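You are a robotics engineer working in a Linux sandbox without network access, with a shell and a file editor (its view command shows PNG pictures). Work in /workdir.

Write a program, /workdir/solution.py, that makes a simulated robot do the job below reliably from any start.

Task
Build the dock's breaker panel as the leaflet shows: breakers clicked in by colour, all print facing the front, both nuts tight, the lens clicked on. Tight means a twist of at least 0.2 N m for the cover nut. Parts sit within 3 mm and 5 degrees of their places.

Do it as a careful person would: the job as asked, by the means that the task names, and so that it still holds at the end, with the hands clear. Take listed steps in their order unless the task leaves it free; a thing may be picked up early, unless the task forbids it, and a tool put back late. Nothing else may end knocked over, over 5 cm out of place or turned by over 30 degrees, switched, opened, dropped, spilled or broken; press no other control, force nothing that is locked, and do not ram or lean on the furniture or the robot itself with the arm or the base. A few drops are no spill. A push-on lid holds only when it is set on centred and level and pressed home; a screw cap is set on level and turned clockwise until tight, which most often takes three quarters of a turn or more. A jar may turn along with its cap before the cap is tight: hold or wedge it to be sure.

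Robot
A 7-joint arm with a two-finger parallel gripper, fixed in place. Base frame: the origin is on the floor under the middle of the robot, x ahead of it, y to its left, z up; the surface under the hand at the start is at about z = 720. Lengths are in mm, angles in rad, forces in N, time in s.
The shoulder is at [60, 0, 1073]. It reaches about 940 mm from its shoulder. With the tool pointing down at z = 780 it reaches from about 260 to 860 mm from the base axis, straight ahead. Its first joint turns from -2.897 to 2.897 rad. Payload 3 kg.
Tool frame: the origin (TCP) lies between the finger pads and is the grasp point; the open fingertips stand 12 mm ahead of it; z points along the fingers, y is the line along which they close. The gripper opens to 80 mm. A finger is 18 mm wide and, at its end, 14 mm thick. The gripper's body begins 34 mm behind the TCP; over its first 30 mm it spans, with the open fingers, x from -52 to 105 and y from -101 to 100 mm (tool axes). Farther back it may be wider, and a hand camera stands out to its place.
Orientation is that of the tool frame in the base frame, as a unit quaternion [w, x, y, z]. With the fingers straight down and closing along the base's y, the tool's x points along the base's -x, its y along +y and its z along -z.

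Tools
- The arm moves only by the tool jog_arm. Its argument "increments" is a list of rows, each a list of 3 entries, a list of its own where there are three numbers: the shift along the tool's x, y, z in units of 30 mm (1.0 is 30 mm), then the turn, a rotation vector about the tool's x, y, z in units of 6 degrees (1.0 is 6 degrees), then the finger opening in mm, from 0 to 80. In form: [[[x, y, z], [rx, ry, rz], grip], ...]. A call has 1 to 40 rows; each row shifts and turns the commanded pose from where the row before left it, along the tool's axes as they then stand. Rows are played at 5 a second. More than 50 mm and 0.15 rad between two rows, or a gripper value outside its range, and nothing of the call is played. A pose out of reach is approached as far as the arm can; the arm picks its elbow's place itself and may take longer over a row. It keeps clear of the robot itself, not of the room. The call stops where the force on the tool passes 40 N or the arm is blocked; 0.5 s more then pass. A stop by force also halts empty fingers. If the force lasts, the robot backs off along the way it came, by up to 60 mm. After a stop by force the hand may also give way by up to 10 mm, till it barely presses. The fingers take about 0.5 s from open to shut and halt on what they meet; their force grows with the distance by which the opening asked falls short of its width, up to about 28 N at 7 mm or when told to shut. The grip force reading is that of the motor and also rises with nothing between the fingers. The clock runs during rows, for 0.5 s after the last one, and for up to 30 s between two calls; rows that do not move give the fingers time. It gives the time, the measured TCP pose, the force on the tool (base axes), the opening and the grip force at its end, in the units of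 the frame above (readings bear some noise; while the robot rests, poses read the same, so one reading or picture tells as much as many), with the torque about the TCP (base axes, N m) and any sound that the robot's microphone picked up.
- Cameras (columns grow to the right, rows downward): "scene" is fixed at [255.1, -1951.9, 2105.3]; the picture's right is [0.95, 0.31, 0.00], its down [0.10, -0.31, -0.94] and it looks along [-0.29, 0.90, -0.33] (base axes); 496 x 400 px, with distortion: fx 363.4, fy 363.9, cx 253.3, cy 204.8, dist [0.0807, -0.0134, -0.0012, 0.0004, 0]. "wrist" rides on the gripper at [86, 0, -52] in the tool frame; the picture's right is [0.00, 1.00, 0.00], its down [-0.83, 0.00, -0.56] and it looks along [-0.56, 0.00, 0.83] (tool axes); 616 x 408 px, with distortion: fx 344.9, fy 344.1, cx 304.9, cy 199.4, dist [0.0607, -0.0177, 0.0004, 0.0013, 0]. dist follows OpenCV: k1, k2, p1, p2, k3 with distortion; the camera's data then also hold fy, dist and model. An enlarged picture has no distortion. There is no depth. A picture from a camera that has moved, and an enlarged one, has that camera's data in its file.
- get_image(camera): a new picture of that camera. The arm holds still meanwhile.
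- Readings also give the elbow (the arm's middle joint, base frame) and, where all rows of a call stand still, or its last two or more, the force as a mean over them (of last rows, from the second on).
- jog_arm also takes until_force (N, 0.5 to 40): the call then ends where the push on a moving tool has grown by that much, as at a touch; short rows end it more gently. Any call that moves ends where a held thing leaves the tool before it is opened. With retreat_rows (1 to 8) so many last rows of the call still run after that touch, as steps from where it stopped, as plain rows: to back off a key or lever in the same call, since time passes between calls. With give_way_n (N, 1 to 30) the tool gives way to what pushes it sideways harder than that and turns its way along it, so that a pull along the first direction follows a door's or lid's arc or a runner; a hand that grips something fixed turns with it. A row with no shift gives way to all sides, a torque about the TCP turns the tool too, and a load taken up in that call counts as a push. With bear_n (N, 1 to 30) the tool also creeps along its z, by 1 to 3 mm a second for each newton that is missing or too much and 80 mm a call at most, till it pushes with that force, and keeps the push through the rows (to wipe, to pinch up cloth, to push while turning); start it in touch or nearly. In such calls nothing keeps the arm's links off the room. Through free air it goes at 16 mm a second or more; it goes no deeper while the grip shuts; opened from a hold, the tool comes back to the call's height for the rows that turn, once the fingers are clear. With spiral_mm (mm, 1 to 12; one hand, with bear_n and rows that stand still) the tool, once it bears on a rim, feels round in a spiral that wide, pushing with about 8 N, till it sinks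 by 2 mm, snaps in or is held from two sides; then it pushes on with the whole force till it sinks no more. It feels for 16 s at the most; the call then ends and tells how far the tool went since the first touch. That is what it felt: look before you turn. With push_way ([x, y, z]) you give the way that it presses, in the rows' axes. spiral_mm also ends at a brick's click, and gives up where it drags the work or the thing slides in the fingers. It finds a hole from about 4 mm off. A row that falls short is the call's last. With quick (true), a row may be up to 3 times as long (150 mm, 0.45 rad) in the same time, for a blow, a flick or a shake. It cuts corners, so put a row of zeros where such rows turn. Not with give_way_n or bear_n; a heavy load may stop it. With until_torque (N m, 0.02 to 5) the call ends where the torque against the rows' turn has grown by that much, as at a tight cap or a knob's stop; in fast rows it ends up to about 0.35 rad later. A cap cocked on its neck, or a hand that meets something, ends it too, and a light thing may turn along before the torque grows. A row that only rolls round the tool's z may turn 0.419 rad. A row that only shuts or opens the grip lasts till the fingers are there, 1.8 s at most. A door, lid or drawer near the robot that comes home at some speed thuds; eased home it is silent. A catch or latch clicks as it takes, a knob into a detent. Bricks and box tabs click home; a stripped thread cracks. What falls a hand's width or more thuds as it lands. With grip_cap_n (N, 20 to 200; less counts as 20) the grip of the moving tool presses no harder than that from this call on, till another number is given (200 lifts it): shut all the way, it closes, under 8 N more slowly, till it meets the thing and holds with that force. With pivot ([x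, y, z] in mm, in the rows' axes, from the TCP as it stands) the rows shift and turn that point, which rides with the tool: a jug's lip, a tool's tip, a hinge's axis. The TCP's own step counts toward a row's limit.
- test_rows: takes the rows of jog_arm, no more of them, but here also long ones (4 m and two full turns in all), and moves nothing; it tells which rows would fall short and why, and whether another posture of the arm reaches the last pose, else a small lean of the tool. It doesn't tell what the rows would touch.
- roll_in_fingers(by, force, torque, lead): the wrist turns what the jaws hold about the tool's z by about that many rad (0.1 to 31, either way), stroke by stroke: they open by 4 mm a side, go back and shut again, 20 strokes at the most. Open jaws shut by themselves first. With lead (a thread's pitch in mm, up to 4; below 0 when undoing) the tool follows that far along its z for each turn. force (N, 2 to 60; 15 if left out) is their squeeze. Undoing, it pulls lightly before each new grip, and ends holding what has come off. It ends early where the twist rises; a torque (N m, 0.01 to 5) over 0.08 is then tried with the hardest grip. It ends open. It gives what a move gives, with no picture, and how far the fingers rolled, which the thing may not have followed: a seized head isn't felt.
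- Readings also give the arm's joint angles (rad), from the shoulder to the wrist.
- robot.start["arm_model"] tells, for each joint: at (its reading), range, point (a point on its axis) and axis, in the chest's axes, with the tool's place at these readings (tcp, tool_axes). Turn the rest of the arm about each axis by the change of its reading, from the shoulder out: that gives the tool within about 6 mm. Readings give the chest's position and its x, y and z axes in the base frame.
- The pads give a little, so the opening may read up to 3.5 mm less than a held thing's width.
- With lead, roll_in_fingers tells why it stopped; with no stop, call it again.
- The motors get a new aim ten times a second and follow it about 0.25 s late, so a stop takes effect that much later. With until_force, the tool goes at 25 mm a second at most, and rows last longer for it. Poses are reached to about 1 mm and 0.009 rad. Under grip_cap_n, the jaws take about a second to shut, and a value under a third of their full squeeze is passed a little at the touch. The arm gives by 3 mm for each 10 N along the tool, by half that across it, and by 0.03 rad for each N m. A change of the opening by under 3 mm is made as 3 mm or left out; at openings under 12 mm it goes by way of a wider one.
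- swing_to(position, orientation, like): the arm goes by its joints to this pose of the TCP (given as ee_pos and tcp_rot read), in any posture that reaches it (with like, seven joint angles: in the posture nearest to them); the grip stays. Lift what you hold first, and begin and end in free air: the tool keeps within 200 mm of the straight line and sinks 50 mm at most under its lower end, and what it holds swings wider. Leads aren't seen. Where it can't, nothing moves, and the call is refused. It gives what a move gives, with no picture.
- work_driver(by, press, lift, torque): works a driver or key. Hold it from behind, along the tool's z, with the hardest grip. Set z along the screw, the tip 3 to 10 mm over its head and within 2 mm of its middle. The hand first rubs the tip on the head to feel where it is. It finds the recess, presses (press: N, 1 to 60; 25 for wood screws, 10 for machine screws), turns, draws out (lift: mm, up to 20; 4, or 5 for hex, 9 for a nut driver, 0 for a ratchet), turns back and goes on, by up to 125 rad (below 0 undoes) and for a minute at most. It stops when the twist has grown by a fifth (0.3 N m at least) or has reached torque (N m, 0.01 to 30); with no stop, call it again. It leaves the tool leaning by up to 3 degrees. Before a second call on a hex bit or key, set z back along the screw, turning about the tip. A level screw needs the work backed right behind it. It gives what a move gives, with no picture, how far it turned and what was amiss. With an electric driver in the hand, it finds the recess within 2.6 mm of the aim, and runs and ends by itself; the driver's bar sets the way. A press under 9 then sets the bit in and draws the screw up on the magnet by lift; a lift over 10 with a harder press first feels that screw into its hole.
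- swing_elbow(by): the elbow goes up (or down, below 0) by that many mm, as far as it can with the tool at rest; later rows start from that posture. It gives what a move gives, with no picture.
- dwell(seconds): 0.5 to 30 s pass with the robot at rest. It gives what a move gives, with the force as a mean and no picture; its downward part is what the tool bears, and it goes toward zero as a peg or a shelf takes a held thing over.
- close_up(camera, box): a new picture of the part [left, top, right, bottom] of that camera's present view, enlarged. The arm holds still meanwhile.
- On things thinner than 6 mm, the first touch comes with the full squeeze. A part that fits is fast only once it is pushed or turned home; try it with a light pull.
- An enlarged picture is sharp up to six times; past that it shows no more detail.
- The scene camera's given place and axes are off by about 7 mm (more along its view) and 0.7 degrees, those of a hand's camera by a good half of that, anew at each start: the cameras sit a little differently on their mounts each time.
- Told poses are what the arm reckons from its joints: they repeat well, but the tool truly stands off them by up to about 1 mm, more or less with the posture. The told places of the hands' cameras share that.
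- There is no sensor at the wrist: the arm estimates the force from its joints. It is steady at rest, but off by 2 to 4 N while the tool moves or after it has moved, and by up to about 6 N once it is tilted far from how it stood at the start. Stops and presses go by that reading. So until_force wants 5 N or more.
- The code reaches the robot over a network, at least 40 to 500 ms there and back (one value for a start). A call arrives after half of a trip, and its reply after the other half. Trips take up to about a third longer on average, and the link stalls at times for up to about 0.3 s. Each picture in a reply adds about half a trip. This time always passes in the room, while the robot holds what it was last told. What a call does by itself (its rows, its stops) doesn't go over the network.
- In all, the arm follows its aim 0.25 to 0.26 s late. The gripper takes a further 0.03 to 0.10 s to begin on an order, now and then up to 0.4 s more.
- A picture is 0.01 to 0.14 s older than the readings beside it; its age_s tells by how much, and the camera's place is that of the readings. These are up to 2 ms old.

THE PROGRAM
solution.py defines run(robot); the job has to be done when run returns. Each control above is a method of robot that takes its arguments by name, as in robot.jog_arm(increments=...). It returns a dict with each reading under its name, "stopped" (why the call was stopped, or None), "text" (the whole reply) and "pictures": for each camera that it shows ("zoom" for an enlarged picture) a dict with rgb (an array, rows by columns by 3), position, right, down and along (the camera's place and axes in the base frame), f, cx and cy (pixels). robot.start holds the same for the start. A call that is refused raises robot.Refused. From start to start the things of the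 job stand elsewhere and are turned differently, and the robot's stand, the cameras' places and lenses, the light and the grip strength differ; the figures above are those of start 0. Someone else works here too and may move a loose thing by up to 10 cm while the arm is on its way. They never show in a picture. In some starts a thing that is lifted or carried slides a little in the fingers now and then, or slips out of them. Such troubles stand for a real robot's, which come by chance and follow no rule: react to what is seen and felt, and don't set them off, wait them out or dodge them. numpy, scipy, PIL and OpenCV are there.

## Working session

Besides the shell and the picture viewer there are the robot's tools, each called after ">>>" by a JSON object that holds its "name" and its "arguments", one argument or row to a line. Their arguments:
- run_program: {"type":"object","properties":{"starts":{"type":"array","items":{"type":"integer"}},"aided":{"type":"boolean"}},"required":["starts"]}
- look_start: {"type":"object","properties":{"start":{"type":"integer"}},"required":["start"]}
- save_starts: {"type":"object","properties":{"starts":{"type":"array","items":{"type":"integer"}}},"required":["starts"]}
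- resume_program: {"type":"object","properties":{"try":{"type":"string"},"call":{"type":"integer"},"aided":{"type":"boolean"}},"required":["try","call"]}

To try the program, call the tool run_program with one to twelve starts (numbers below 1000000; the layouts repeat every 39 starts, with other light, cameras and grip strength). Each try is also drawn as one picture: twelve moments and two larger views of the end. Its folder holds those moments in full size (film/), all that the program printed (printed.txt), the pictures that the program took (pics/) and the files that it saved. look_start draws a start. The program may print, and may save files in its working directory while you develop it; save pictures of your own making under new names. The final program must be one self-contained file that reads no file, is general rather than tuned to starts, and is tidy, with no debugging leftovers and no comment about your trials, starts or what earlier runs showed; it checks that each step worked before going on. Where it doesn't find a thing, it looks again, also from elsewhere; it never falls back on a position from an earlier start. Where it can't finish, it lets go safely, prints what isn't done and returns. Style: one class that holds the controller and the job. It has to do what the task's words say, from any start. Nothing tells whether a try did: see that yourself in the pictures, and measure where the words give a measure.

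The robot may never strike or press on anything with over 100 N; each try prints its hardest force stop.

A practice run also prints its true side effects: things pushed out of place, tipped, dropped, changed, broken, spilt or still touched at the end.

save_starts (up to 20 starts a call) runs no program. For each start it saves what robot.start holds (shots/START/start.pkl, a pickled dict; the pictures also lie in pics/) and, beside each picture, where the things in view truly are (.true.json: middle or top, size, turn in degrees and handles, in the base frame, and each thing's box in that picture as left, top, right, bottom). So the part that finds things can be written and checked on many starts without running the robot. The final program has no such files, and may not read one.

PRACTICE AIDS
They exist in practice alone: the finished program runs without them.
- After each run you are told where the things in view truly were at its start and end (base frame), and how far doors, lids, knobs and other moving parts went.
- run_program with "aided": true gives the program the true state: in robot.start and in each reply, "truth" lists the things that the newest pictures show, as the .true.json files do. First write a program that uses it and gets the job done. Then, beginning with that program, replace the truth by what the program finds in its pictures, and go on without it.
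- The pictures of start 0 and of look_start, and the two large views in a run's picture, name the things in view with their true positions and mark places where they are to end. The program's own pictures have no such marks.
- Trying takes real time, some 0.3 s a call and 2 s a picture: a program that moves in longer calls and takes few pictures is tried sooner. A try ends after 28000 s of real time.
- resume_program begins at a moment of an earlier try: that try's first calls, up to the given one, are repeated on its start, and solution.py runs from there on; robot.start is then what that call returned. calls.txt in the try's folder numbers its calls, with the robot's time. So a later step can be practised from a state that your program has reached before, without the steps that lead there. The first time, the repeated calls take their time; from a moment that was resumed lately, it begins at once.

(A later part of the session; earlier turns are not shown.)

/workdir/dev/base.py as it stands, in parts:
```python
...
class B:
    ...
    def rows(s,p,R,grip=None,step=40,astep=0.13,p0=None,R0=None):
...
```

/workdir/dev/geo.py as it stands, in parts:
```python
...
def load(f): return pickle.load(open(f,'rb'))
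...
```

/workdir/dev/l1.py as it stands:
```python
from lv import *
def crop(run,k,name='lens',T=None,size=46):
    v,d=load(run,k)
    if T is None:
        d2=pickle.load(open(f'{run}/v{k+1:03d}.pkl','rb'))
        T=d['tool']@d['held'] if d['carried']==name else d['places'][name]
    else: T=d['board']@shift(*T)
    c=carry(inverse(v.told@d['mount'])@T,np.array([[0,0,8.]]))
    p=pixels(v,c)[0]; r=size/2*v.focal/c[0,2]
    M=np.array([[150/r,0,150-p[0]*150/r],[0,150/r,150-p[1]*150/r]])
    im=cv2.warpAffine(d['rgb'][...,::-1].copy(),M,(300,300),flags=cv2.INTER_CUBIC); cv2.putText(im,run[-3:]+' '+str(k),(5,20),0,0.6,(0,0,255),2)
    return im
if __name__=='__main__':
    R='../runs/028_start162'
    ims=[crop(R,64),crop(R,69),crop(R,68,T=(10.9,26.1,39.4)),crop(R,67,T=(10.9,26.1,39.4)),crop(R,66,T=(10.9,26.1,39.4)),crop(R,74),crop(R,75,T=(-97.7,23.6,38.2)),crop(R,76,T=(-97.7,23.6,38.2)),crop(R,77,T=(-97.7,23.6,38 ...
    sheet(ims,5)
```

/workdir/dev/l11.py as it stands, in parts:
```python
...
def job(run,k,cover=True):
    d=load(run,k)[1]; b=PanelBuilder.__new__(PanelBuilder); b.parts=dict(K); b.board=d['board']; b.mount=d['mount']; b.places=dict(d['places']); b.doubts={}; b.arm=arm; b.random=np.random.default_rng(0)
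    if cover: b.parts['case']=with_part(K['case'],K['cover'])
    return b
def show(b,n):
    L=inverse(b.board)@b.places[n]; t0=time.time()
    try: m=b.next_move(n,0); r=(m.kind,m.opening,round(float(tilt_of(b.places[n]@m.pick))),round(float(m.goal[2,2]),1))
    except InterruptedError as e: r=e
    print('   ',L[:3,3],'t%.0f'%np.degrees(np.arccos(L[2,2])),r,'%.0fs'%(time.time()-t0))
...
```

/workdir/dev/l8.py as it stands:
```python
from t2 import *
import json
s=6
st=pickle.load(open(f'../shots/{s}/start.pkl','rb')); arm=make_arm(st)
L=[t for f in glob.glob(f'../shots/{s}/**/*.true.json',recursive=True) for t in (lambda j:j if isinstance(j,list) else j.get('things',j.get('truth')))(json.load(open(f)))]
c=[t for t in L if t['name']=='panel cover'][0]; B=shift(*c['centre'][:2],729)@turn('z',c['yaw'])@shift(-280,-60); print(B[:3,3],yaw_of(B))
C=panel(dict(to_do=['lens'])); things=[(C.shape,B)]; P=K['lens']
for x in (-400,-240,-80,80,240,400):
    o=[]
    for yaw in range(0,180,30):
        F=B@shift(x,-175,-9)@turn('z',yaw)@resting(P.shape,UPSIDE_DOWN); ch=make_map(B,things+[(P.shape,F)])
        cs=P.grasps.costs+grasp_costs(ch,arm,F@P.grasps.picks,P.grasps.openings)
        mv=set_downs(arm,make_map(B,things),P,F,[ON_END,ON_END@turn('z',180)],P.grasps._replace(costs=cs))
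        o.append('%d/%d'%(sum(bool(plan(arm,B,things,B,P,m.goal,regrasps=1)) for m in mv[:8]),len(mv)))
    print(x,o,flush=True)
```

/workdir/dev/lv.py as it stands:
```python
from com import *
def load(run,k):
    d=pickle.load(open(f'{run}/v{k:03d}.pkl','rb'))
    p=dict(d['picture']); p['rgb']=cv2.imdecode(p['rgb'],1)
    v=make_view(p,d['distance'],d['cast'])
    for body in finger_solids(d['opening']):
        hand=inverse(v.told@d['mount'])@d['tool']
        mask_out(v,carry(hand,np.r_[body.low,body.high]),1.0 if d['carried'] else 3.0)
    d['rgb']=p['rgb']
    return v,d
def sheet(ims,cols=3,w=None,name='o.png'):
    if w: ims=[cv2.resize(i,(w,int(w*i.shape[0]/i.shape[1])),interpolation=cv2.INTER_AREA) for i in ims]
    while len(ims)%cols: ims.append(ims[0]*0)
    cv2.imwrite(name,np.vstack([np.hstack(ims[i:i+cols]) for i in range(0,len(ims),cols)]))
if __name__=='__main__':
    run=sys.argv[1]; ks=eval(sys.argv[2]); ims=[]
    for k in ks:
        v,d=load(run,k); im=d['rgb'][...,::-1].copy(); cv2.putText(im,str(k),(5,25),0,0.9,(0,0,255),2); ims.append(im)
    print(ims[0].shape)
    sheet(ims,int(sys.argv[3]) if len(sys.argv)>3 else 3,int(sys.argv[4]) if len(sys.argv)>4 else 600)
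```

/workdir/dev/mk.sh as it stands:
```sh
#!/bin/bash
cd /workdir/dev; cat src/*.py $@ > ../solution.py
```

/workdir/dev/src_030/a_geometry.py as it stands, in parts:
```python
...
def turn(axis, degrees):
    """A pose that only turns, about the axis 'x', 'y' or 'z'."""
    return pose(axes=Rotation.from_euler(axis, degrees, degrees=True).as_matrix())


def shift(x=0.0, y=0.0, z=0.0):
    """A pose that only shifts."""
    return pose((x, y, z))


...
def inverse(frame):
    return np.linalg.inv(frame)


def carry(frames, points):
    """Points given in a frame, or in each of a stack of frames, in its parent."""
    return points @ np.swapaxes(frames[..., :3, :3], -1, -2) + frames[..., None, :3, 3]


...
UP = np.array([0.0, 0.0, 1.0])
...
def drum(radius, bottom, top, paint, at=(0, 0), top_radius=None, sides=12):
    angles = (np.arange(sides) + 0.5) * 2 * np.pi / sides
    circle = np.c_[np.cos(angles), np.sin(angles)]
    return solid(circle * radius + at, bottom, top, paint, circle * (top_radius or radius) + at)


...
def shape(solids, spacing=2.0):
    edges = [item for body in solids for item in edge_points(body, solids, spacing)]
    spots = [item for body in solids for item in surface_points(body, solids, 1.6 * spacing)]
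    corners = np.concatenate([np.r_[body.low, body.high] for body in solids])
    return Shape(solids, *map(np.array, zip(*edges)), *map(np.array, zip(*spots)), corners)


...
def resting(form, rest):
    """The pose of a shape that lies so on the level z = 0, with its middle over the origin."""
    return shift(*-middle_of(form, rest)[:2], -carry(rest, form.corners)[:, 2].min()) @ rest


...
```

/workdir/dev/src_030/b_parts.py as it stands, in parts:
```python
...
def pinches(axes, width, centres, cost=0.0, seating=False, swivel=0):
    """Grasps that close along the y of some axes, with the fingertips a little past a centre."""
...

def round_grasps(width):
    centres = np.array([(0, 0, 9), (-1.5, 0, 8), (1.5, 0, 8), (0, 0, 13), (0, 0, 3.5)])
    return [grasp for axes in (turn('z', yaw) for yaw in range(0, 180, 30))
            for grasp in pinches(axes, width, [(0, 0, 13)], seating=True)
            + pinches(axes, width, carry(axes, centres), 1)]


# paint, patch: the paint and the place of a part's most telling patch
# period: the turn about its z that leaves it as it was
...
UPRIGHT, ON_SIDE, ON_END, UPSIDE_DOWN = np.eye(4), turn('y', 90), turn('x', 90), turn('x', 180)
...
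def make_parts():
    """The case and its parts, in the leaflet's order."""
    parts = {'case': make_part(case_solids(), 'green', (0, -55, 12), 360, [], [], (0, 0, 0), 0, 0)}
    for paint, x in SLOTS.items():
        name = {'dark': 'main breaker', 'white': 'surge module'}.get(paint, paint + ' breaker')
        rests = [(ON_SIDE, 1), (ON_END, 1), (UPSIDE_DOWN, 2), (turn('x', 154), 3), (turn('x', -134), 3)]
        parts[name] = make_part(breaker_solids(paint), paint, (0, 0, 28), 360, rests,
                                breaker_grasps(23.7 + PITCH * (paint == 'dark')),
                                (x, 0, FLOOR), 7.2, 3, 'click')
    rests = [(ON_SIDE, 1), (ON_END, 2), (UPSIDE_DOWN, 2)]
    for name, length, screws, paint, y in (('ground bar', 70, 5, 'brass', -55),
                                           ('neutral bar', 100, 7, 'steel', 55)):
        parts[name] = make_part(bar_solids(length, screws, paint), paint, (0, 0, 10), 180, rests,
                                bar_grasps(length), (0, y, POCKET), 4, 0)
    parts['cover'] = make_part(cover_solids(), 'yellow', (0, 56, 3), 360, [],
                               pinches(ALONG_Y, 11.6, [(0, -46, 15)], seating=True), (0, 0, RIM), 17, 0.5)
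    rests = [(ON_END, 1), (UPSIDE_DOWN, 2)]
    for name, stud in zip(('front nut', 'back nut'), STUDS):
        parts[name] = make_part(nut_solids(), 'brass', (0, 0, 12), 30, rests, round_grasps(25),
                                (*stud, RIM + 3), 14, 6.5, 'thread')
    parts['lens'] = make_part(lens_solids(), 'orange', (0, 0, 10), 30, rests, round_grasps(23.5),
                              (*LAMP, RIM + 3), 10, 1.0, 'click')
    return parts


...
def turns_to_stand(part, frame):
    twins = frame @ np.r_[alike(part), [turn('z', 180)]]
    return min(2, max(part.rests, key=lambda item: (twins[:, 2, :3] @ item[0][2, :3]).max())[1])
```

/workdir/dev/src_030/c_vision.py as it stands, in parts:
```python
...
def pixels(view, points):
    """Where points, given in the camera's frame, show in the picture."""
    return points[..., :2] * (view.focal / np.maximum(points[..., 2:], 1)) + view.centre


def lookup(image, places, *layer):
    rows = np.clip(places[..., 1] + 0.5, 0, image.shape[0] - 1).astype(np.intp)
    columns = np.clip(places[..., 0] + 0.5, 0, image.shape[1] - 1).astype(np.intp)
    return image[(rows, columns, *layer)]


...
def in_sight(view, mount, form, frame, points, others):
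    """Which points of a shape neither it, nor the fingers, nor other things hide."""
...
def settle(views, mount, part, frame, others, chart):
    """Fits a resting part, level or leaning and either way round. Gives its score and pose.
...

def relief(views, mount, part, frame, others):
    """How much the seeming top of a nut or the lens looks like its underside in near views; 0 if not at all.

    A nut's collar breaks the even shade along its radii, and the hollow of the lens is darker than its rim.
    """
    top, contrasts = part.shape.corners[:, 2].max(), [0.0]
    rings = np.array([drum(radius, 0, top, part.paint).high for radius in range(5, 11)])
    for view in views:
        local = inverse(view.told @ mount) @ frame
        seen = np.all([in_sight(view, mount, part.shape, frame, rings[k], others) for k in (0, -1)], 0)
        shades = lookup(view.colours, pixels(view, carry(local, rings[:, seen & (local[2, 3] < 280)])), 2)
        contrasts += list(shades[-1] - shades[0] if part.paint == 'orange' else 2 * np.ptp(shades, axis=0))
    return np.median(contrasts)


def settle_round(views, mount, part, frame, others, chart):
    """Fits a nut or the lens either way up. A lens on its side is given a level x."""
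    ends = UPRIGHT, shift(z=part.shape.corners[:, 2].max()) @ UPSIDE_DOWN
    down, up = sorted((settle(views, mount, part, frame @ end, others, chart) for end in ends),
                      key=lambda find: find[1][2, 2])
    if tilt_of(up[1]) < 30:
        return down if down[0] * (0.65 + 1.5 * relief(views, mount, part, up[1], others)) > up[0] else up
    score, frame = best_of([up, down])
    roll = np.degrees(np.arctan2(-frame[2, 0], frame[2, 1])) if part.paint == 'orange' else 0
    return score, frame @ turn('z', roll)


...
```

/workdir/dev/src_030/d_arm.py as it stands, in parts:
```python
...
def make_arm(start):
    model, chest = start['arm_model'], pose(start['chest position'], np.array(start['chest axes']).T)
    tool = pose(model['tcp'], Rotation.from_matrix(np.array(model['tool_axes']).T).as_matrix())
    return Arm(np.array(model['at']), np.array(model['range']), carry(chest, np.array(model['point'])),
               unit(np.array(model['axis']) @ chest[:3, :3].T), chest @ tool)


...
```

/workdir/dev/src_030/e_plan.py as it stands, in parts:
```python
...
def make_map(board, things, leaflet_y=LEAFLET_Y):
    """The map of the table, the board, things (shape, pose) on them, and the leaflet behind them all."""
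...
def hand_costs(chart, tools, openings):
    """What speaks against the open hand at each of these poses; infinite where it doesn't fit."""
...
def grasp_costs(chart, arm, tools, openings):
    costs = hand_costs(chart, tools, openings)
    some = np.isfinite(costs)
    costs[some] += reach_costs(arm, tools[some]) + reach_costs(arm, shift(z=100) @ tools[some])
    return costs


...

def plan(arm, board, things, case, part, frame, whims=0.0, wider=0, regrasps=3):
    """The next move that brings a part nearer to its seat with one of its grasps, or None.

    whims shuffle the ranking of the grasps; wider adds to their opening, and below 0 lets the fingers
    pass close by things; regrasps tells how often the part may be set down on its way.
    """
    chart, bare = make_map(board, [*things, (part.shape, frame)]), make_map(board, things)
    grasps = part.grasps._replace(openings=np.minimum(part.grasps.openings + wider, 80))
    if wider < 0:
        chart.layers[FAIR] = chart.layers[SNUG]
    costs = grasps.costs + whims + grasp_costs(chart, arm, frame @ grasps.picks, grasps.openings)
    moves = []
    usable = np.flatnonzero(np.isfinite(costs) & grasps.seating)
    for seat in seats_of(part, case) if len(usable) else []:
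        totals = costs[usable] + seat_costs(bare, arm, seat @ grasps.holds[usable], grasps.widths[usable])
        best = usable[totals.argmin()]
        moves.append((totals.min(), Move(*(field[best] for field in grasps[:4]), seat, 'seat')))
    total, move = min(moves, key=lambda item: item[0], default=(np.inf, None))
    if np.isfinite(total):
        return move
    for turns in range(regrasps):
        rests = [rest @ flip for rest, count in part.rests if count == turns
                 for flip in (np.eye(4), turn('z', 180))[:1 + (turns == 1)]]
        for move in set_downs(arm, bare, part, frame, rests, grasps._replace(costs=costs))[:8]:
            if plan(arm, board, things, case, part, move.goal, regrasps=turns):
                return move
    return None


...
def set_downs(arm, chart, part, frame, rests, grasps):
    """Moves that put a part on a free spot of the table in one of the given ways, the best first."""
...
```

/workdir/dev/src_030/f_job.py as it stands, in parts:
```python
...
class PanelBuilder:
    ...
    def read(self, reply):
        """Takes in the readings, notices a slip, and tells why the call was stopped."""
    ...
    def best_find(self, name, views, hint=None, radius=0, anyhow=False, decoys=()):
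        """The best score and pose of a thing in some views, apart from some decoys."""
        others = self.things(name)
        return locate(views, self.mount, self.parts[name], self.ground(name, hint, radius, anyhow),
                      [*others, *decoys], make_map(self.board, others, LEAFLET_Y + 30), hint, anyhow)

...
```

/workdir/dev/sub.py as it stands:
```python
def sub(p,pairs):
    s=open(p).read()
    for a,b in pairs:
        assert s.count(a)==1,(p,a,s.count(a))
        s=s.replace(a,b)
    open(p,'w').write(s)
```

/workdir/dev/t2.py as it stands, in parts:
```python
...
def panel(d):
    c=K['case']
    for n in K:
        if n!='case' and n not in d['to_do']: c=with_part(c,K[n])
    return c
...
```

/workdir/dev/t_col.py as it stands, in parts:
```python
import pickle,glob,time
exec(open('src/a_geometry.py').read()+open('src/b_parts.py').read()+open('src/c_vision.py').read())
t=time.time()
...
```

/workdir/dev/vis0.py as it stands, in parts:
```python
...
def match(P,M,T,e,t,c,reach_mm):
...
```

View /workdir/dev/o.png

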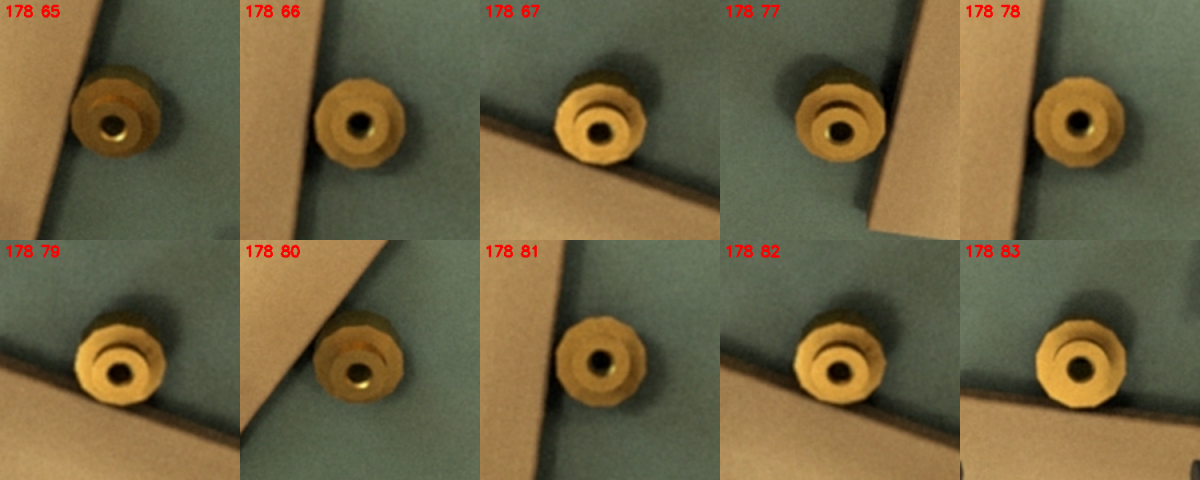

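```bash
cd /workdir/dev; cat > l13.py <<'E'
from l1 import *
import re,os
cases=[]
for f in sorted(glob.glob('../runs/02[3-9]*/log.txt')+glob.glob('../runs/030*/log.txt')+glob.glob('../runs/01[78]*/log.txt')):
    run=os.path.dirname(f); L=open(f).read().split('\n')
    for i,l in enumerate(L):
        if re.match(r'\s*inspect (front nut|back nut) ',l):
            for j,n in ((1,2),(2,4)):
                m=re.match(r'\s*v(\d+) locate (front nut|back nut)(?: ANYHOW)? ([\d.]+) \((\S+) (\S+) (\S+) y(\S+) t(\S+)\)',L[i+j])
                if m and float(m[3])>.42 and abs(float(m[8])-90)>85: cases.append((run,list(range(int(m[1])-n+1,int(m[1])+1)),m[2],[*map(float,m.group(4,5,6,7,8))])); break
out=[]
for run,ks,n,p in cases[int(sys.argv[1])::2]:
    try: vs=[load(run,k) for k in ks]
    except Exception: continue
    d=vs[-1][1]; vs=[v for v,_ in vs]; P=K[n]; H=P.shape.corners[:,2].max(); OV=shift(z=H)@UPSIDE_DOWN
    T=d['board']@shift(*p[:3])@turn('z',p[3])@(UPSIDE_DOWN if p[4]>90 else UPRIGHT)
    oth=[(K[o].shape,F) for o,F in d['places'].items() if o!=n]; ch=make_map(d['board'],oth)
    r=sorted([settle(vs,d['mount'],P,F,oth,ch) for F in (T,T@OV)],key=lambda x:-x[1][2,2]); F=r[0][1]; o=[]
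    rings=np.array([drum(R,0,H,'',sides=24).high for R in np.arange(3,12.1,.5)])
    for v in vs:
        seen=in_sight(v,d['mount'],P.shape,F,rings.reshape(-1,3),oth).reshape(len(rings),-1).all(0)
        o.append(lookup(v.colours,pixels(v,carry(inverse(v.told@d['mount'])@F,rings[:,seen])),2))
    out.append((run[8:],ks,p[4],r[0][0],r[1][0],o))
pickle.dump(out,open('l13_%s.pkl'%sys.argv[1],'wb'))
E
python l13.py 0 & python l13.py 1; wait; cat > l14.py <<'E'
import pickle,numpy as np
D=pickle.load(open('l13_0.pkl','rb'))+pickle.load(open('l13_1.pkl','rb')); rows=[]
for run,ks,t,up,down,o in D:
    c=[np.r_[np.ptp(s[4:15:2],axis=0),0] for s in o]; a=np.concatenate(c)
    rows.append((a.mean(),np.median(a),np.percentile(a,75),max(x.mean() for x in c),max(np.median(x) for x in c),down/up,t,run,ks[-1]))
rows.sort(); print(len(rows))
for r in rows[len(rows)//2:len(rows)//2+1]+rows[-32:]: print(*['%.2f'%x for x in r[:6]],int(r[6]),r[7][:3]+r[7][9:],r[8])
E
python l14.py
```

```text
194
0.03 0.02 0.04 0.04 0.04 0.91 0 028165 16
0.05 0.03 0.07 0.08 0.08 1.01 0 028164 16
0.05 0.03 0.07 0.06 0.04 0.91 0 023100 152
0.06 0.03 0.06 0.08 0.03 0.92 0 026141 28
0.06 0.03 0.05 0.08 0.03 0.77 0 026138 28
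0.06 0.02 0.07 0.10 0.08 0.95 0 028161 14
0.07 0.04 0.09 0.09 0.05 0.81 0 023102 206
0.07 0.03 0.07 0.10 0.04 0.88 0 023102 209
0.09 0.04 0.12 0.11 0.04 0.89 0 023102 215
0.11 0.06 0.18 0.13 0.07 0.56 0 023102 242
0.12 0.07 0.21 0.13 0.07 0.89 0 023102 218
0.12 0.08 0.22 0.14 0.14 0.86 0 023102 239
0.13 0.04 0.17 0.16 0.04 0.54 0 023102 212
0.24 0.21 0.35 0.32 0.26 1.25 179 029164 66
0.25 0.18 0.35 0.32 0.24 1.21 179 029164 69
0.26 0.23 0.33 0.32 0.31 1.13 179 029168 77
0.26 0.24 0.34 0.33 0.31 1.10 179 029168 66
0.27 0.26 0.38 0.31 0.29 1.17 179 029167 46
0.27 0.24 0.37 0.32 0.29 1.12 179 029167 38
0.27 0.28 0.36 0.33 0.30 1.21 179 029167 43
0.27 0.19 0.34 0.37 0.34 1.02 179 029164 61
0.28 0.22 0.43 0.39 0.32 0.93 179 030178 76
0.29 0.20 0.48 0.38 0.37 0.93 179 030178 79
0.29 0.22 0.45 0.40 0.37 0.91 0 030178 82
0.29 0.22 0.47 0.40 0.35 0.85 179 030178 67
0.29 0.26 0.41 0.40 0.41 0.94 0 028165 61
0.32 0.27 0.46 0.36 0.30 1.12 179 029164 54
0.37 0.33 0.44 0.41 0.34 1.00 179 030171 31
0.40 0.28 0.52 0.60 0.54 1.01 179 028161 42
0.41 0.26 0.53 0.65 0.53 0.81 179 029168 69
0.43 0.31 0.50 0.63 0.50 1.01 179 029167 31
0.43 0.32 0.57 0.65 0.59 0.80 179 029168 72
0.54 0.46 0.78 0.75 0.80 1.04 179 028163 31
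```

```bash
cd /workdir/dev; cat > e1.py <<'E'
from sub import sub
sub('src/c_vision.py',[
('''def relief(views, mount, part, frame, others):
    """How much the seeming top of a nut or the lens looks like its underside in near views; 0 if not at all.
''','''def shows_underside(views, mount, part, frame, others):
    """Whether near views show that what seems the top of a nut or the lens is its underside.
'''),
("drum(radius, 0, top, part.paint).high","drum(radius, 0, top, part.paint, sides=24).high"),
("    return np.median(contrasts)\n","    return np.median(contrasts) > 0.25\n"),
("        return down if down[0] * (0.65 + 1.5 * relief(views, mount, part, up[1], others)) > up[0] else up","        return down if shows_underside(views, mount, part, up[1], others) else up"),
])
s=open('src/b_parts.py').read()
a=s.index('def round_grasps'); b=s.index('# paint, patch:')
s=s[:a]+'''def round_grasps(width, bottom, top):
    """Grasps whose pads cover enough of a round side between two heights."""
    centres, grasps = np.array([(0, 0, 9), (-1.5, 0, 8), (1.5, 0, 8), (0, 0, 13), (0, 0, 3.5)]), []
    for axes in (turn('z', yaw) for yaw in range(0, 180, 30)):
        grasps += pinches(axes, width, [(0, 0, 13)], seating=True)
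        grasps += pinches(axes, width, carry(axes, centres), 1)
    side = carry(inverse([grasp[0] for grasp in grasps]), np.outer(np.arange(bottom + 0.5, top), UP))
    return list(itertools.compress(grasps, (np.abs(side - 3 * UP) < 9).all(2).sum(1) >= 4))


'''+s[b:]
s=s.replace('round_grasps(25)','round_grasps(25, 5, 16)').replace('round_grasps(23.5)','round_grasps(23.5, 0, 13)')
open('src/b_parts.py','w').write(s)
E
python e1.py; cat > l15.py <<'E'
from l11 import *
print([len(K[n].grasps.costs) for n in ('lens','back nut')],[K[n].grasps.seating.sum() for n in ('lens','back nut')])
for run,n,ks in (('030_start178','back nut',[66,67]),('030_start178','back nut',[81,82]),('028_start165','back nut',[60,61]),('028_start164','lens',[70,71])):
    run='../runs/'+run; b=job(run,ks[-1]+3); vs=[load(run,k)[0] for k in ks]; H=b.places.get(n) if ks[0]!=81 else job(run,80).places[n]
    if H is None: H=job(run,ks[-1]).places[n]
    s,F=b.best_find(n,vs,H,150); print(run[-3:],n,ks,'%.2f'%s); b.places[n]=F; show(b,n)
E
python l15.py > a.txt & timeout 500 python t_all.py "[6,1,22]" 3 "back nut,lens"; wait; cat a.txt; awk 'length>110' src/*.py
```

```text
 6 back nut 0 rest w25 55>35, seat w25 0>0 4s
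[16555, 16078] [np.int64(540), np.int64(540)]
178 back nut [66, 67] 0.43
    [ 370.52 -126.38    6.84] t180 ('rest', np.float64(36.0), 30, -1.0) 7s
178 back nut [81, 82] 0.46
    [ 371.01 -126.62    7.26] t180 ('rest', np.float64(36.0), 0, -1.0) 7s
165 back nut [60, 61] 0.51
    [146.13  43.15  15.98] t180 ('rest', np.float64(36.0), 0, -1.0) 7s
164 lens [70, 71] 0.59
    [ 241.88 -177.03    8.58] t180 ('rest', np.float64(34.5), 35, 0.0) 5sTraceback (most recent call last):
  File "/workdir/dev/t_all.py", line 13, in <module>
    mv=plan(arm,B,things,B,part,F) or plan(arm,B,things,B,part,F,tight=True) or plan_fishing(arm,B,things,part,F,rng)
                                      ~~~~^^^^^^^^^^^^^^^^^^^^^^^^^^^^^^^^^^
TypeError: plan() got an unexpected keyword argument 'tight'
```

```bash
cd /workdir/dev; sed -i 's/tight=True/wider=-6/' t_all.py; (timeout 280 python t_all.py "[6,1]" 3 "back nut,lens" > a.txt & timeout 280 python t_all.py "[22,4]" 3 "back nut,lens" > b.txt; wait); cat a.txt b.txt; sed -i "s/P=K\['lens'\]/P=K['back nut']/" l8.py; timeout 250 python l8.py
```

```text
 6 back nut 0 rest w25 55>35, seat w25 0>0 3s
 22 back nut 0 rest w25 55>35, seat w25 0>0 4s
[565. -40. 729.] -89.99999999999999
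-400 ['0/0', '0/8', '0/0', '0/8', '0/0', '0/0']
-240 ['0/0', '0/0', '0/8', '0/16', '0/0', '0/0']
-80 ['0/0', '0/8', '0/8', '0/0', '0/0', '0/0']
80 ['0/8', '0/8', '0/8', '0/0', '0/0', '0/0']
240 ['0/8', '0/8', '0/8', '0/8', '0/0', '0/0']
400 ['0/8', '0/8', '0/0', '0/0', '0/0', '0/16']
```

```bash
cd /workdir/dev; cat > e1.py <<'E'
from sub import sub
sub('src/e_plan.py',[
('''        for move in set_downs(arm, bare, part, frame, rests, grasps._replace(costs=costs))[:8]:
            if plan(arm, board, things, case, part, move.goal, regrasps=turns):
                return move
''','''        moves = set_downs(arm, bare, part, frame, rests, grasps._replace(costs=costs))
        for move in moves[:8]:
            if plan(arm, board, things, case, part, move.goal, under=turns):
                return move
        if moves and 0 < turns < turns_to_stand(part, frame):
            return moves[0]
'''),
("wider=0, regrasps=3","wider=0, under=3"),("range(regrasps)","range(under)"),
("regrasps tells how often the part may be set down on its way.","a rest on the way must take under so many quarter turns to stand up.")])
E
python e1.py; (timeout 500 python t_all.py "[6,1,15]" 3 "back nut,lens" > a.txt & timeout 500 python t_all.py "[22,4,29]" 3 "back nut,lens" > b.txt; wait); cat a.txt b.txt | grep " 1 "| sed 's/rest //g; s/w2. //g'
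```

```text
FAIL 6 back nut 1 35>55, 55>35, 35>55, 55>35, 35>55, 55>35, 35>55 37s
FAIL 6 lens 1 35>55, 55>35, 35>55, 55>35, 35>55, 55>35, 35>55 38s
 1 back nut 0 0>0, 55>35, seat 0>0 8s
 1 back nut 1 35>55, 55>35, seat 0>0 10s
 1 lens 0 0>0, 55>35, seat 0>0 7s
 1 lens 1 0>0, 35>55, 55>35, seat 0>0 18s
 15 back nut 1 0>0, 35>55, 55>35, seat 0>0 15s
 15 lens 1 35>55, 55>35, seat 0>0 8s
 22 back nut 1 35>55, 0>0, 55>35, seat 0>0 12s
 22 lens 1 0>0, 35>55, 0>0, 55>35, seat 0>0 20s
 4 back nut 1 35>55, 0>0, 55>35, seat 0>0 10s
 4 lens 1 0>0, 35>55, 55>35, seat 0>0 16s
 29 back nut 1 5>5, 35>55, 55>35, seat 0>0 20s
 29 lens 1 35>55, 55>35, seat 0>0 9s
```

```bash
cd /workdir/dev; cat > l16.py <<'E'
from t2 import *
st=pickle.load(open('../shots/6/start.pkl','rb')); arm=make_arm(st); B=shift(565,-40,729)@turn('z',-90)
C=panel(dict(to_do=['lens'])); things=[(C.shape,B)]; P=K[sys.argv[1]]
U=B@shift(0,-320,-9)@resting(P.shape,UPRIGHT); ok=np.isfinite(hand_costs(make_map(B,[(P.shape,U)]),U@P.grasps.holds,P.grasps.openings))
for y in (-175,-200):
  for x in range(-400,401,160):
    o=''
    for yaw in range(0,360,30):
        F=B@shift(x,y,-9)@turn('z',yaw)@resting(P.shape,ON_END); ch=make_map(B,things+[(P.shape,F)]); T=F@P.grasps.picks[ok]
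        h=np.isfinite(hand_costs(ch,T,P.grasps.openings[ok])).any(); g=np.isfinite(grasp_costs(ch,arm,T,P.grasps.openings[ok])).any()
        o+='#' if g else 'r' if h else '.'
    print(x,y,o,end=' | ')
  print()
E
python l16.py lens; python l16.py "back nut"
```

```text
-400 -175 ##r#........ | -240 -175 #r##.....### | -80 -175 rr#.......#r | 80 -175 r##.......#r | 240 -175 ####.....##r | 400 -175 #........#r# | 
-400 -200 ##r##.#..... | -240 -200 #r###.#.#### | -80 -200 rrr#.....##r | 80 -200 r###.....#rr | 240 -200 #####.#.###r | 400 -200 #.....#.##r# | 
-400 -175 ##r#........ | -240 -175 #r##.....### | -80 -175 rr#.......#r | 80 -175 r##.......#r | 240 -175 ####.....##r | 400 -175 #........#r# | 
-400 -200 ##r##.#..... | -240 -200 #r###.#.#### | -80 -200 rrr#.....##r | 80 -200 r###.....#rr | 240 -200 #####.#.###r | 400 -200 #.....#.##r# | 
```

```bash
cd /workdir/dev; sed -i 's/for move in moves\[:8\]:/for move in moves:/' src/e_plan.py; (timeout 560 python t_all.py "[6,1]" 3 > a.txt & timeout 560 python t_all.py "[6,7,22]" 5 "back nut,lens,blue breaker" > b.txt; wait); cat a.txt b.txt | awk '/FAIL|nut|lens/ || $NF+0>15' | sed 's/rest //g; s/w[0-9]. //g'; wc -l a.txt b.txt
```

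```text
 6 back nut 0 0>0, 55>35, seat 0>0 9s
 6 back nut 1 35>55, 0>0, 55>35, seat 0>0 13s
 6 lens 0 55>35, seat 0>0 3s
 6 lens 1 0>0, 35>55, 0>0, 55>35, seat 0>0 26s
 1 back nut 0 55>35, seat 0>0 4s
 1 back nut 1 55>35, 55>35, seat 0>0 9s
 1 lens 0 55>35, seat 0>0 3s
 1 lens 1 35>55, 55>35, seat 0>0 9s
 6 back nut 0 0>0, 55>35, seat 0>0 10s
 6 back nut 1 35>55, 0>0, 55>35, seat 0>0 13s
 6 lens 0 seat 55>35 0s
 6 lens 1 35>55, 0>0, 55>35, seat 0>0 13s
 7 back nut 0 55>35, seat 0>0 3s
 7 back nut 1 35>55, 55>35, seat 0>0 9s
 7 lens 0 55>35, seat 0>0 4s
 7 lens 1 35>55, 55>35, seat 0>0 9s
 22 back nut 0 55>35, seat 0>0 4s
 22 back nut 1 35>55, 0>0, 55>35, seat 0>0 12s
 22 lens 0 0>0, 55>35, seat 0>0 8s
 22 lens 1 35>55, 0>0, 55>35, seat 0>0 12s
  50 a.txt
  27 b.txt
  77 total
```

```bash
cd /workdir/dev; ./mk.sh log.py; python -m py_compile ../solution.py && echo ok; awk 'length>110' src/*.py; rm -rf src_031; cp -r src src_031
```

```text
ok
```

>>> {"name": "run_program", "arguments": {
  "starts": [196,197,202,213,218,228]
}}

```text
start 196: the program ran to its end; ended at 1118 s after 436 calls; force stops 0; side effects: none; picture: runs/031_start196/film.png
truly, at the start (base frame, mm): neutral bar middle [488.0, 665.0, 737.0], turned -45.0 degrees; ground bar middle [596.0, 555.0, 737.0], turned 40.0 degrees; panel cover middle [880.0, 215.0, 752.0], turned -45.0 degrees; double breaker middle [417.0, 646.0, 753.0], turned -5.0 degrees; surge module middle [597.0, 201.0, 732.0], turned -132.0 degrees; red breaker middle [355.0, 560.0, 753.0], turned -45.0 degrees; yellow breaker middle [475.0, 571.0, 753.0], turned -45.0 degrees; blue breaker middle [405.0, 510.0, 753.0], turned -45.0 degrees; green breaker middle [520.0, 527.0, 753.0], turned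 -45.0 degrees; cover nut middle [839.0, 75.0, 737.0], turned -45.0 degrees; cover nut middle [790.0, 125.0, 737.0], turned -45.0 degrees; lamp lens middle [740.0, 174.0, 737.0], turned -45.0 degrees; dock panel case middle [640.0, 371.0, 756.0], turned -45.0 degrees; dock panel parts board middle [668.0, 385.0, 729.0], turned -45.0 degrees
truly, at the end (base frame, mm): panel cover middle [641.0, 372.0, 778.0], turned -44.0 degrees; double breaker middle [596.0, 416.0, 758.0], turned -45.0 degrees; surge module middle [623.0, 389.0, 754.0], turned -45.0 degrees; red breaker middle [641.0, 371.0, 758.0], turned -45.0 degrees; yellow breaker middle [659.0, 353.0, 758.0], turned -45.0 degrees; blue breaker middle [677.0, 335.0, 758.0], turned -45.0 degrees; green breaker middle [695.0, 318.0, 758.0], turned -45.0 degrees; cover nut middle [754.0, 338.0, 776.0], turned -107.0 degrees; cover nut middle [529.0, 404.0, 776.0], turned -47.0 degrees; lamp lens middle [610.0, 475.0, 777.0], turned -122.0 degrees; dock panel case middle [641.0, 371.0, 756.0], turned -45.0 degrees; dock panel parts board middle [669.0, 386.0, 729.0], turned -45.0 degrees; dock panel leaflet middle [730.0, 699.0, 853.0], turned -42.0 degrees; yellow t-shirt middle [1017.0, 437.0, 726.0], its own corners (two of the hem, then the upper outer ends) [[812.0, 467.0, 722.0], [1047.0, 232.0, 722.0], [1051.0, 374.0, 725.0], [957.0, 474.0, 725.0]], the middle of its top edge [946.0, 366.0, 726.0], 52% lying open
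truly, parts that move: moth block drawer slides from 0 (shut) to 270 (open) mm: 0 at the start, 0 to 0 on the way, 0 at the end
Beginning anew with the surge module: the fingers missed it.
The panel is built.

start 197: the program ran to its end; ended at 1186 s after 504 calls; force stops 0; side effects: none; picture: runs/031_start197/film.png
truly, at the start (base frame, mm): ground bar middle [541.0, 678.0, 737.0], turned -166.0 degrees; panel cover middle [810.0, 286.0, 752.0], turned -45.0 degrees; double breaker middle [350.0, 696.0, 753.0], turned -45.0 degrees; yellow breaker middle [405.0, 642.0, 753.0], turned -45.0 degrees; blue breaker middle [334.0, 581.0, 753.0], turned -45.0 degrees; green breaker middle [459.0, 584.0, 741.0], turned 56.0 degrees; cover nut middle [744.0, 151.0, 737.0], turned -110.0 degrees; cover nut middle [719.0, 196.0, 737.0], turned -45.0 degrees; lamp lens middle [670.0, 245.0, 737.0], turned -45.0 degrees; dock panel case middle [569.0, 442.0, 756.0], turned -45.0 degrees; dock panel parts board middle [598.0, 456.0, 729.0], turned -45.0 degrees
truly, at the end (base frame, mm): panel cover middle [570.0, 443.0, 778.0], turned -45.0 degrees; double breaker middle [525.0, 488.0, 758.0], turned -45.0 degrees; surge module middle [552.0, 461.0, 755.0], turned -45.0 degrees; red breaker middle [570.0, 443.0, 758.0], turned -45.0 degrees; yellow breaker middle [588.0, 425.0, 758.0], turned -45.0 degrees; blue breaker middle [606.0, 407.0, 758.0], turned -46.0 degrees; green breaker middle [624.0, 389.0, 758.0], turned -45.0 degrees; cover nut middle [458.0, 476.0, 776.0], turned -168.0 degrees; lamp lens middle [540.0, 547.0, 777.0], turned 74.0 degrees; dock panel case middle [570.0, 443.0, 756.0], turned -45.0 degrees; dock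 panel parts board middle [598.0, 456.0, 729.0], turned -45.0 degrees; dock panel leaflet middle [650.0, 777.0, 853.0], turned -45.0 degrees; yellow t-shirt middle [946.0, 508.0, 726.0], its own corners (two of the hem, then the upper outer ends) [[741.0, 538.0, 722.0], [976.0, 302.0, 722.0], [980.0, 444.0, 725.0], [886.0, 545.0, 725.0]], the middle of its top edge [876.0, 437.0, 726.0], 52% lying open
truly, parts that move: moth block drawer slides from 0 (shut) to 270 (open) mm: 0 at the start, 0 to 0 on the way, 0 at the end
The panel is built.

start 202: the program ran to its end; ended at 1034 s after 443 calls; force stops 0; side effects: none; picture: runs/031_start202/film.png
truly, at the start (base frame, mm): neutral bar middle [670.0, 198.0, 737.0], turned 83.0 degrees; ground bar middle [706.0, -38.0, 737.0], turned 122.0 degrees; panel cover middle [625.0, -370.0, 752.0], turned -90.0 degrees; double breaker middle [590.0, 245.0, 753.0], turned -90.0 degrees; surge module middle [467.0, 103.0, 741.0], turned -51.0 degrees; red breaker middle [497.0, 245.0, 753.0], turned -90.0 degrees; yellow breaker middle [590.0, 168.0, 753.0], turned -90.0 degrees; blue breaker middle [497.0, 175.0, 753.0], turned -90.0 degrees; green breaker middle [590.0, 105.0, 753.0], turned -90.0 degrees; cover nut middle [478.0, -433.0, 737.0], turned 6.0 degrees; cover nut middle [497.0, -370.0, 737.0], turned -90.0 degrees; lamp lens middle [497.0, -300.0, 737.0], turned -90.0 degrees
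truly, at the end (base frame, mm): panel cover middle [564.0, -90.0, 778.0], turned -89.0 degrees; double breaker middle [563.0, -26.0, 758.0], turned -89.0 degrees; surge module middle [564.0, -64.0, 754.0], turned -90.0 degrees; red breaker middle [564.0, -89.0, 758.0], turned -89.0 degrees; yellow breaker middle [564.0, -115.0, 758.0], turned -89.0 degrees; blue breaker middle [565.0, -140.0, 758.0], turned -89.0 degrees; green breaker middle [565.0, -165.0, 758.0], turned -89.0 degrees; cover nut middle [507.0, 13.0, 776.0], turned -6.0 degrees; cover nut middle [621.0, -192.0, 776.0], turned 87.0 degrees; lamp lens middle [614.0, 6.0, 777.0], turned -27.0 degrees; dock panel case middle [564.0, -89.0, 756.0], turned -89.0 degrees; dock panel parts board middle [595.0, -100.0, 729.0], turned -90.0 degrees; dock panel leaflet middle [865.0, 76.0, 853.0], turned -91.0 degrees; yellow t-shirt middle [878.0, -310.0, 726.0], its own corners (two of the hem, then the upper outer ends) [[754.0, -144.0, 722.0], [754.0, -476.0, 722.0], [857.0, -379.0, 725.0], [862.0, -241.0, 725.0]], the middle of its top edge [778.0, -310.0, 726.0], 52% lying open
truly, parts that move: moth block drawer slides from 0 (shut) to 270 (open) mm: 0 at the start, 0 to 0 on the way, 0 at the end; soap bar drawer slides from 0 (shut) to 270 (open) mm: 0 at the start, 0 to 0 on the way, 0 at the end; backup power button slides from 0 (shut) to 4 (open) mm: -0 at the start, -0 to -0 on the way, -0 at the end
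The panel is built.

start 213: the program ran to its end; ended at 1181 s after 555 calls; force stops 0; side effects: none; picture: runs/031_start213/film.png
truly, at the start (base frame, mm): neutral bar middle [724.0, 333.0, 737.0], turned -124.0 degrees; ground bar middle [768.0, 168.0, 737.0], turned 114.0 degrees; panel cover middle [675.0, -320.0, 752.0], turned -90.0 degrees; double breaker middle [640.0, 295.0, 753.0], turned -90.0 degrees; surge module middle [458.0, -88.0, 732.0], turned 93.0 degrees; red breaker middle [547.0, 295.0, 753.0], turned -90.0 degrees; yellow breaker middle [657.0, 235.0, 741.0], turned -122.0 degrees; blue breaker middle [547.0, 225.0, 753.0], turned -90.0 degrees; green breaker middle [651.0, 137.0, 741.0], turned -179.0 degrees; cover nut middle [547.0, -390.0, 737.0], turned -90.0 degrees
truly, at the end (base frame, mm): panel cover middle [616.0, -40.0, 778.0], turned -90.0 degrees; double breaker middle [616.0, 24.0, 758.0], turned -90.0 degrees; surge module middle [616.0, -14.0, 754.0], turned -90.0 degrees; red breaker middle [616.0, -40.0, 758.0], turned -90.0 degrees; yellow breaker middle [616.0, -65.0, 758.0], turned -90.0 degrees; blue breaker middle [616.0, -90.0, 758.0], turned -90.0 degrees; green breaker middle [615.0, -116.0, 758.0], turned -90.0 degrees; cover nut middle [671.0, -143.0, 776.0], turned -153.0 degrees; cover nut middle [560.0, 64.0, 776.0], turned 25.0 degrees; lamp lens middle [668.0, 55.0, 777.0], turned -141.0 degrees; dock panel case middle [616.0, -40.0, 756.0], turned -90.0 degrees; dock panel parts board middle [646.0, -50.0, 729.0], turned -90.0 degrees; dock panel leaflet middle [912.0, 172.0, 853.0], turned -93.0 degrees; yellow t-shirt middle [928.0, -260.0, 726.0], its own corners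 (two of the hem, then the upper outer ends) [[804.0, -94.0, 722.0], [804.0, -426.0, 722.0], [907.0, -329.0, 725.0], [912.0, -191.0, 725.0]], the middle of its top edge [828.0, -260.0, 726.0], 52% lying open
truly, parts that move: moth block drawer slides from 0 (shut) to 270 (open) mm: 0 at the start, 0 to 0 on the way, 0 at the end
Beginning anew with the main breaker: the fingers met something.
Beginning anew with the yellow breaker: it slipped out of the fingers.
The panel is built.

start 218: the program ran to its end; ended at 1060 s after 496 calls; force stops 0; side effects: none; picture: runs/031_start218/film.png
truly, at the start (base frame, mm): neutral bar middle [385.0, 787.0, 737.0], turned -149.0 degrees; ground bar middle [548.0, 657.0, 737.0], turned -111.0 degrees; panel cover middle [810.0, 286.0, 752.0], turned -45.0 degrees; double breaker middle [350.0, 697.0, 753.0], turned -45.0 degrees; surge module middle [364.0, 509.0, 741.0], turned -99.0 degrees; red breaker middle [284.0, 631.0, 753.0], turned -45.0 degrees; yellow breaker middle [409.0, 650.0, 741.0], turned -8.0 degrees; blue breaker middle [316.0, 581.0, 741.0], turned 126.0 degrees; green breaker middle [449.0, 598.0, 753.0], turned -45.0 degrees; cover nut middle [769.0, 146.0, 737.0], turned -45.0 degrees; cover nut middle [719.0, 196.0, 737.0], turned -45.0 degrees; lamp lens middle [670.0, 245.0, 737.0], turned -45.0 degrees; dock panel case middle [569.0, 442.0, 756.0], turned -45.0 degrees; dock panel parts board middle [598.0, 456.0, 729.0], turned -45.0 degrees
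truly, at the end (base frame, mm): panel cover middle [571.0, 442.0, 778.0], turned -45.0 degrees; double breaker middle [526.0, 488.0, 758.0], turned -45.0 degrees; surge module middle [553.0, 461.0, 754.0], turned -45.0 degrees; red breaker middle [571.0, 443.0, 758.0], turned -45.0 degrees; yellow breaker middle [588.0, 425.0, 758.0], turned -45.0 degrees; blue breaker middle [606.0, 407.0, 758.0], turned -45.0 degrees; green breaker middle [624.0, 389.0, 758.0], turned -46.0 degrees; cover nut middle [458.0, 476.0, 776.0], turned -138.0 degrees; cover nut middle [683.0, 409.0, 776.0], turned -26.0 degrees; lamp lens middle [541.0, 546.0, 777.0], turned -29.0 degrees; dock panel case middle [571.0, 443.0, 756.0], turned -45.0 degrees; dock panel parts board middle [598.0, 457.0, 729.0], turned -45.0 degrees; dock panel leaflet middle [641.0, 793.0, 853.0], turned -45.0 degrees; yellow t-shirt middle [946.0, 508.0, 726.0], its own corners (two of the hem, then the upper outer ends) [[741.0, 538.0, 722.0], [976.0, 303.0, 722.0], [980.0, 444.0, 725.0], [886.0, 545.0, 725.0]], the middle of its top edge [876.0, 437.0, 726.0], 52% lying open
truly, parts that move: moth block drawer slides from 0 (shut) to 270 (open) mm: 0 at the start, 0 to 0 on the way, 0 at the end; backup power button slides from 0 (shut) to 4 (open) mm: -0 at the start, -0 to -0 on the way, -0 at the end
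Beginning anew with the main breaker: the fingers met something.
The panel is built.

start 228: the program ran to its end; ended at 1134 s after 452 calls; force stops 0; side effects: none; picture: runs/031_start228/film.png
truly, at the start (base frame, mm): neutral bar middle [411.0, 777.0, 737.0], turned -94.0 degrees; ground bar middle [591.0, 606.0, 737.0], turned -42.0 degrees; panel cover middle [810.0, 286.0, 752.0], turned -45.0 degrees; double breaker middle [350.0, 696.0, 753.0], turned -45.0 degrees; surge module middle [386.0, 495.0, 741.0], turned -51.0 degrees; red breaker middle [284.0, 631.0, 753.0], turned -45.0 degrees; yellow breaker middle [405.0, 642.0, 753.0], turned -45.0 degrees; blue breaker middle [334.0, 581.0, 753.0], turned -45.0 degrees; green breaker middle [449.0, 597.0, 753.0], turned -45.0 degrees
truly, at the end (base frame, mm): panel cover middle [570.0, 443.0, 778.0], turned -45.0 degrees; double breaker middle [525.0, 488.0, 758.0], turned -45.0 degrees; surge module middle [552.0, 461.0, 755.0], turned -45.0 degrees; cover nut middle [457.0, 476.0, 776.0], turned 12.0 degrees; lamp lens middle [539.0, 546.0, 777.0], turned -138.0 degrees; dock panel case middle [570.0, 443.0, 756.0], turned -45.0 degrees; dock panel parts board middle [598.0, 456.0, 729.0], turned -45.0 degrees; dock panel leaflet middle [635.0, 796.0, 853.0], turned -47.0 degrees; yellow t-shirt middle [946.0, 508.0, 726.0], its own corners (two of the hem, then the upper outer ends) [[741.0, 538.0, 722.0], [976.0, 302.0, 722.0], [980.0, 444.0, 725.0], [886.0, 545.0, 725.0]], the middle of its top edge [876.0, 437.0, 726.0], 52% lying open
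truly, parts that move: backup power button slides from 0 (shut) to 4 (open) mm: -0 at the start, -0 to -0 on the way, -0 at the end; moth block drawer slides from 0 (shut) to 270 (open) mm: 0 at the start, 0 to 0 on the way, 0 at the end
Beginning anew with the yellow breaker: it slipped out of the fingers.
The panel is built.
```

```bash
cd /workdir/dev && cat mk.sh && diff -r src src_031 && echo same; ./mk.sh && wc /workdir/solution.py && grep -n "open(\|imwrite\|pickle\|truth\|\.save" /workdir/solution.py; ls /workdir/runs | tail -8
```

```text
#!/bin/bash
cd /workdir/dev; cat src/*.py $@ > ../solution.py
same
 1683 10455 85031 /workdir/solution.py
030_start185
030_start186
031_start196
031_start197
031_start202
031_start213
031_start218
031_start228
```

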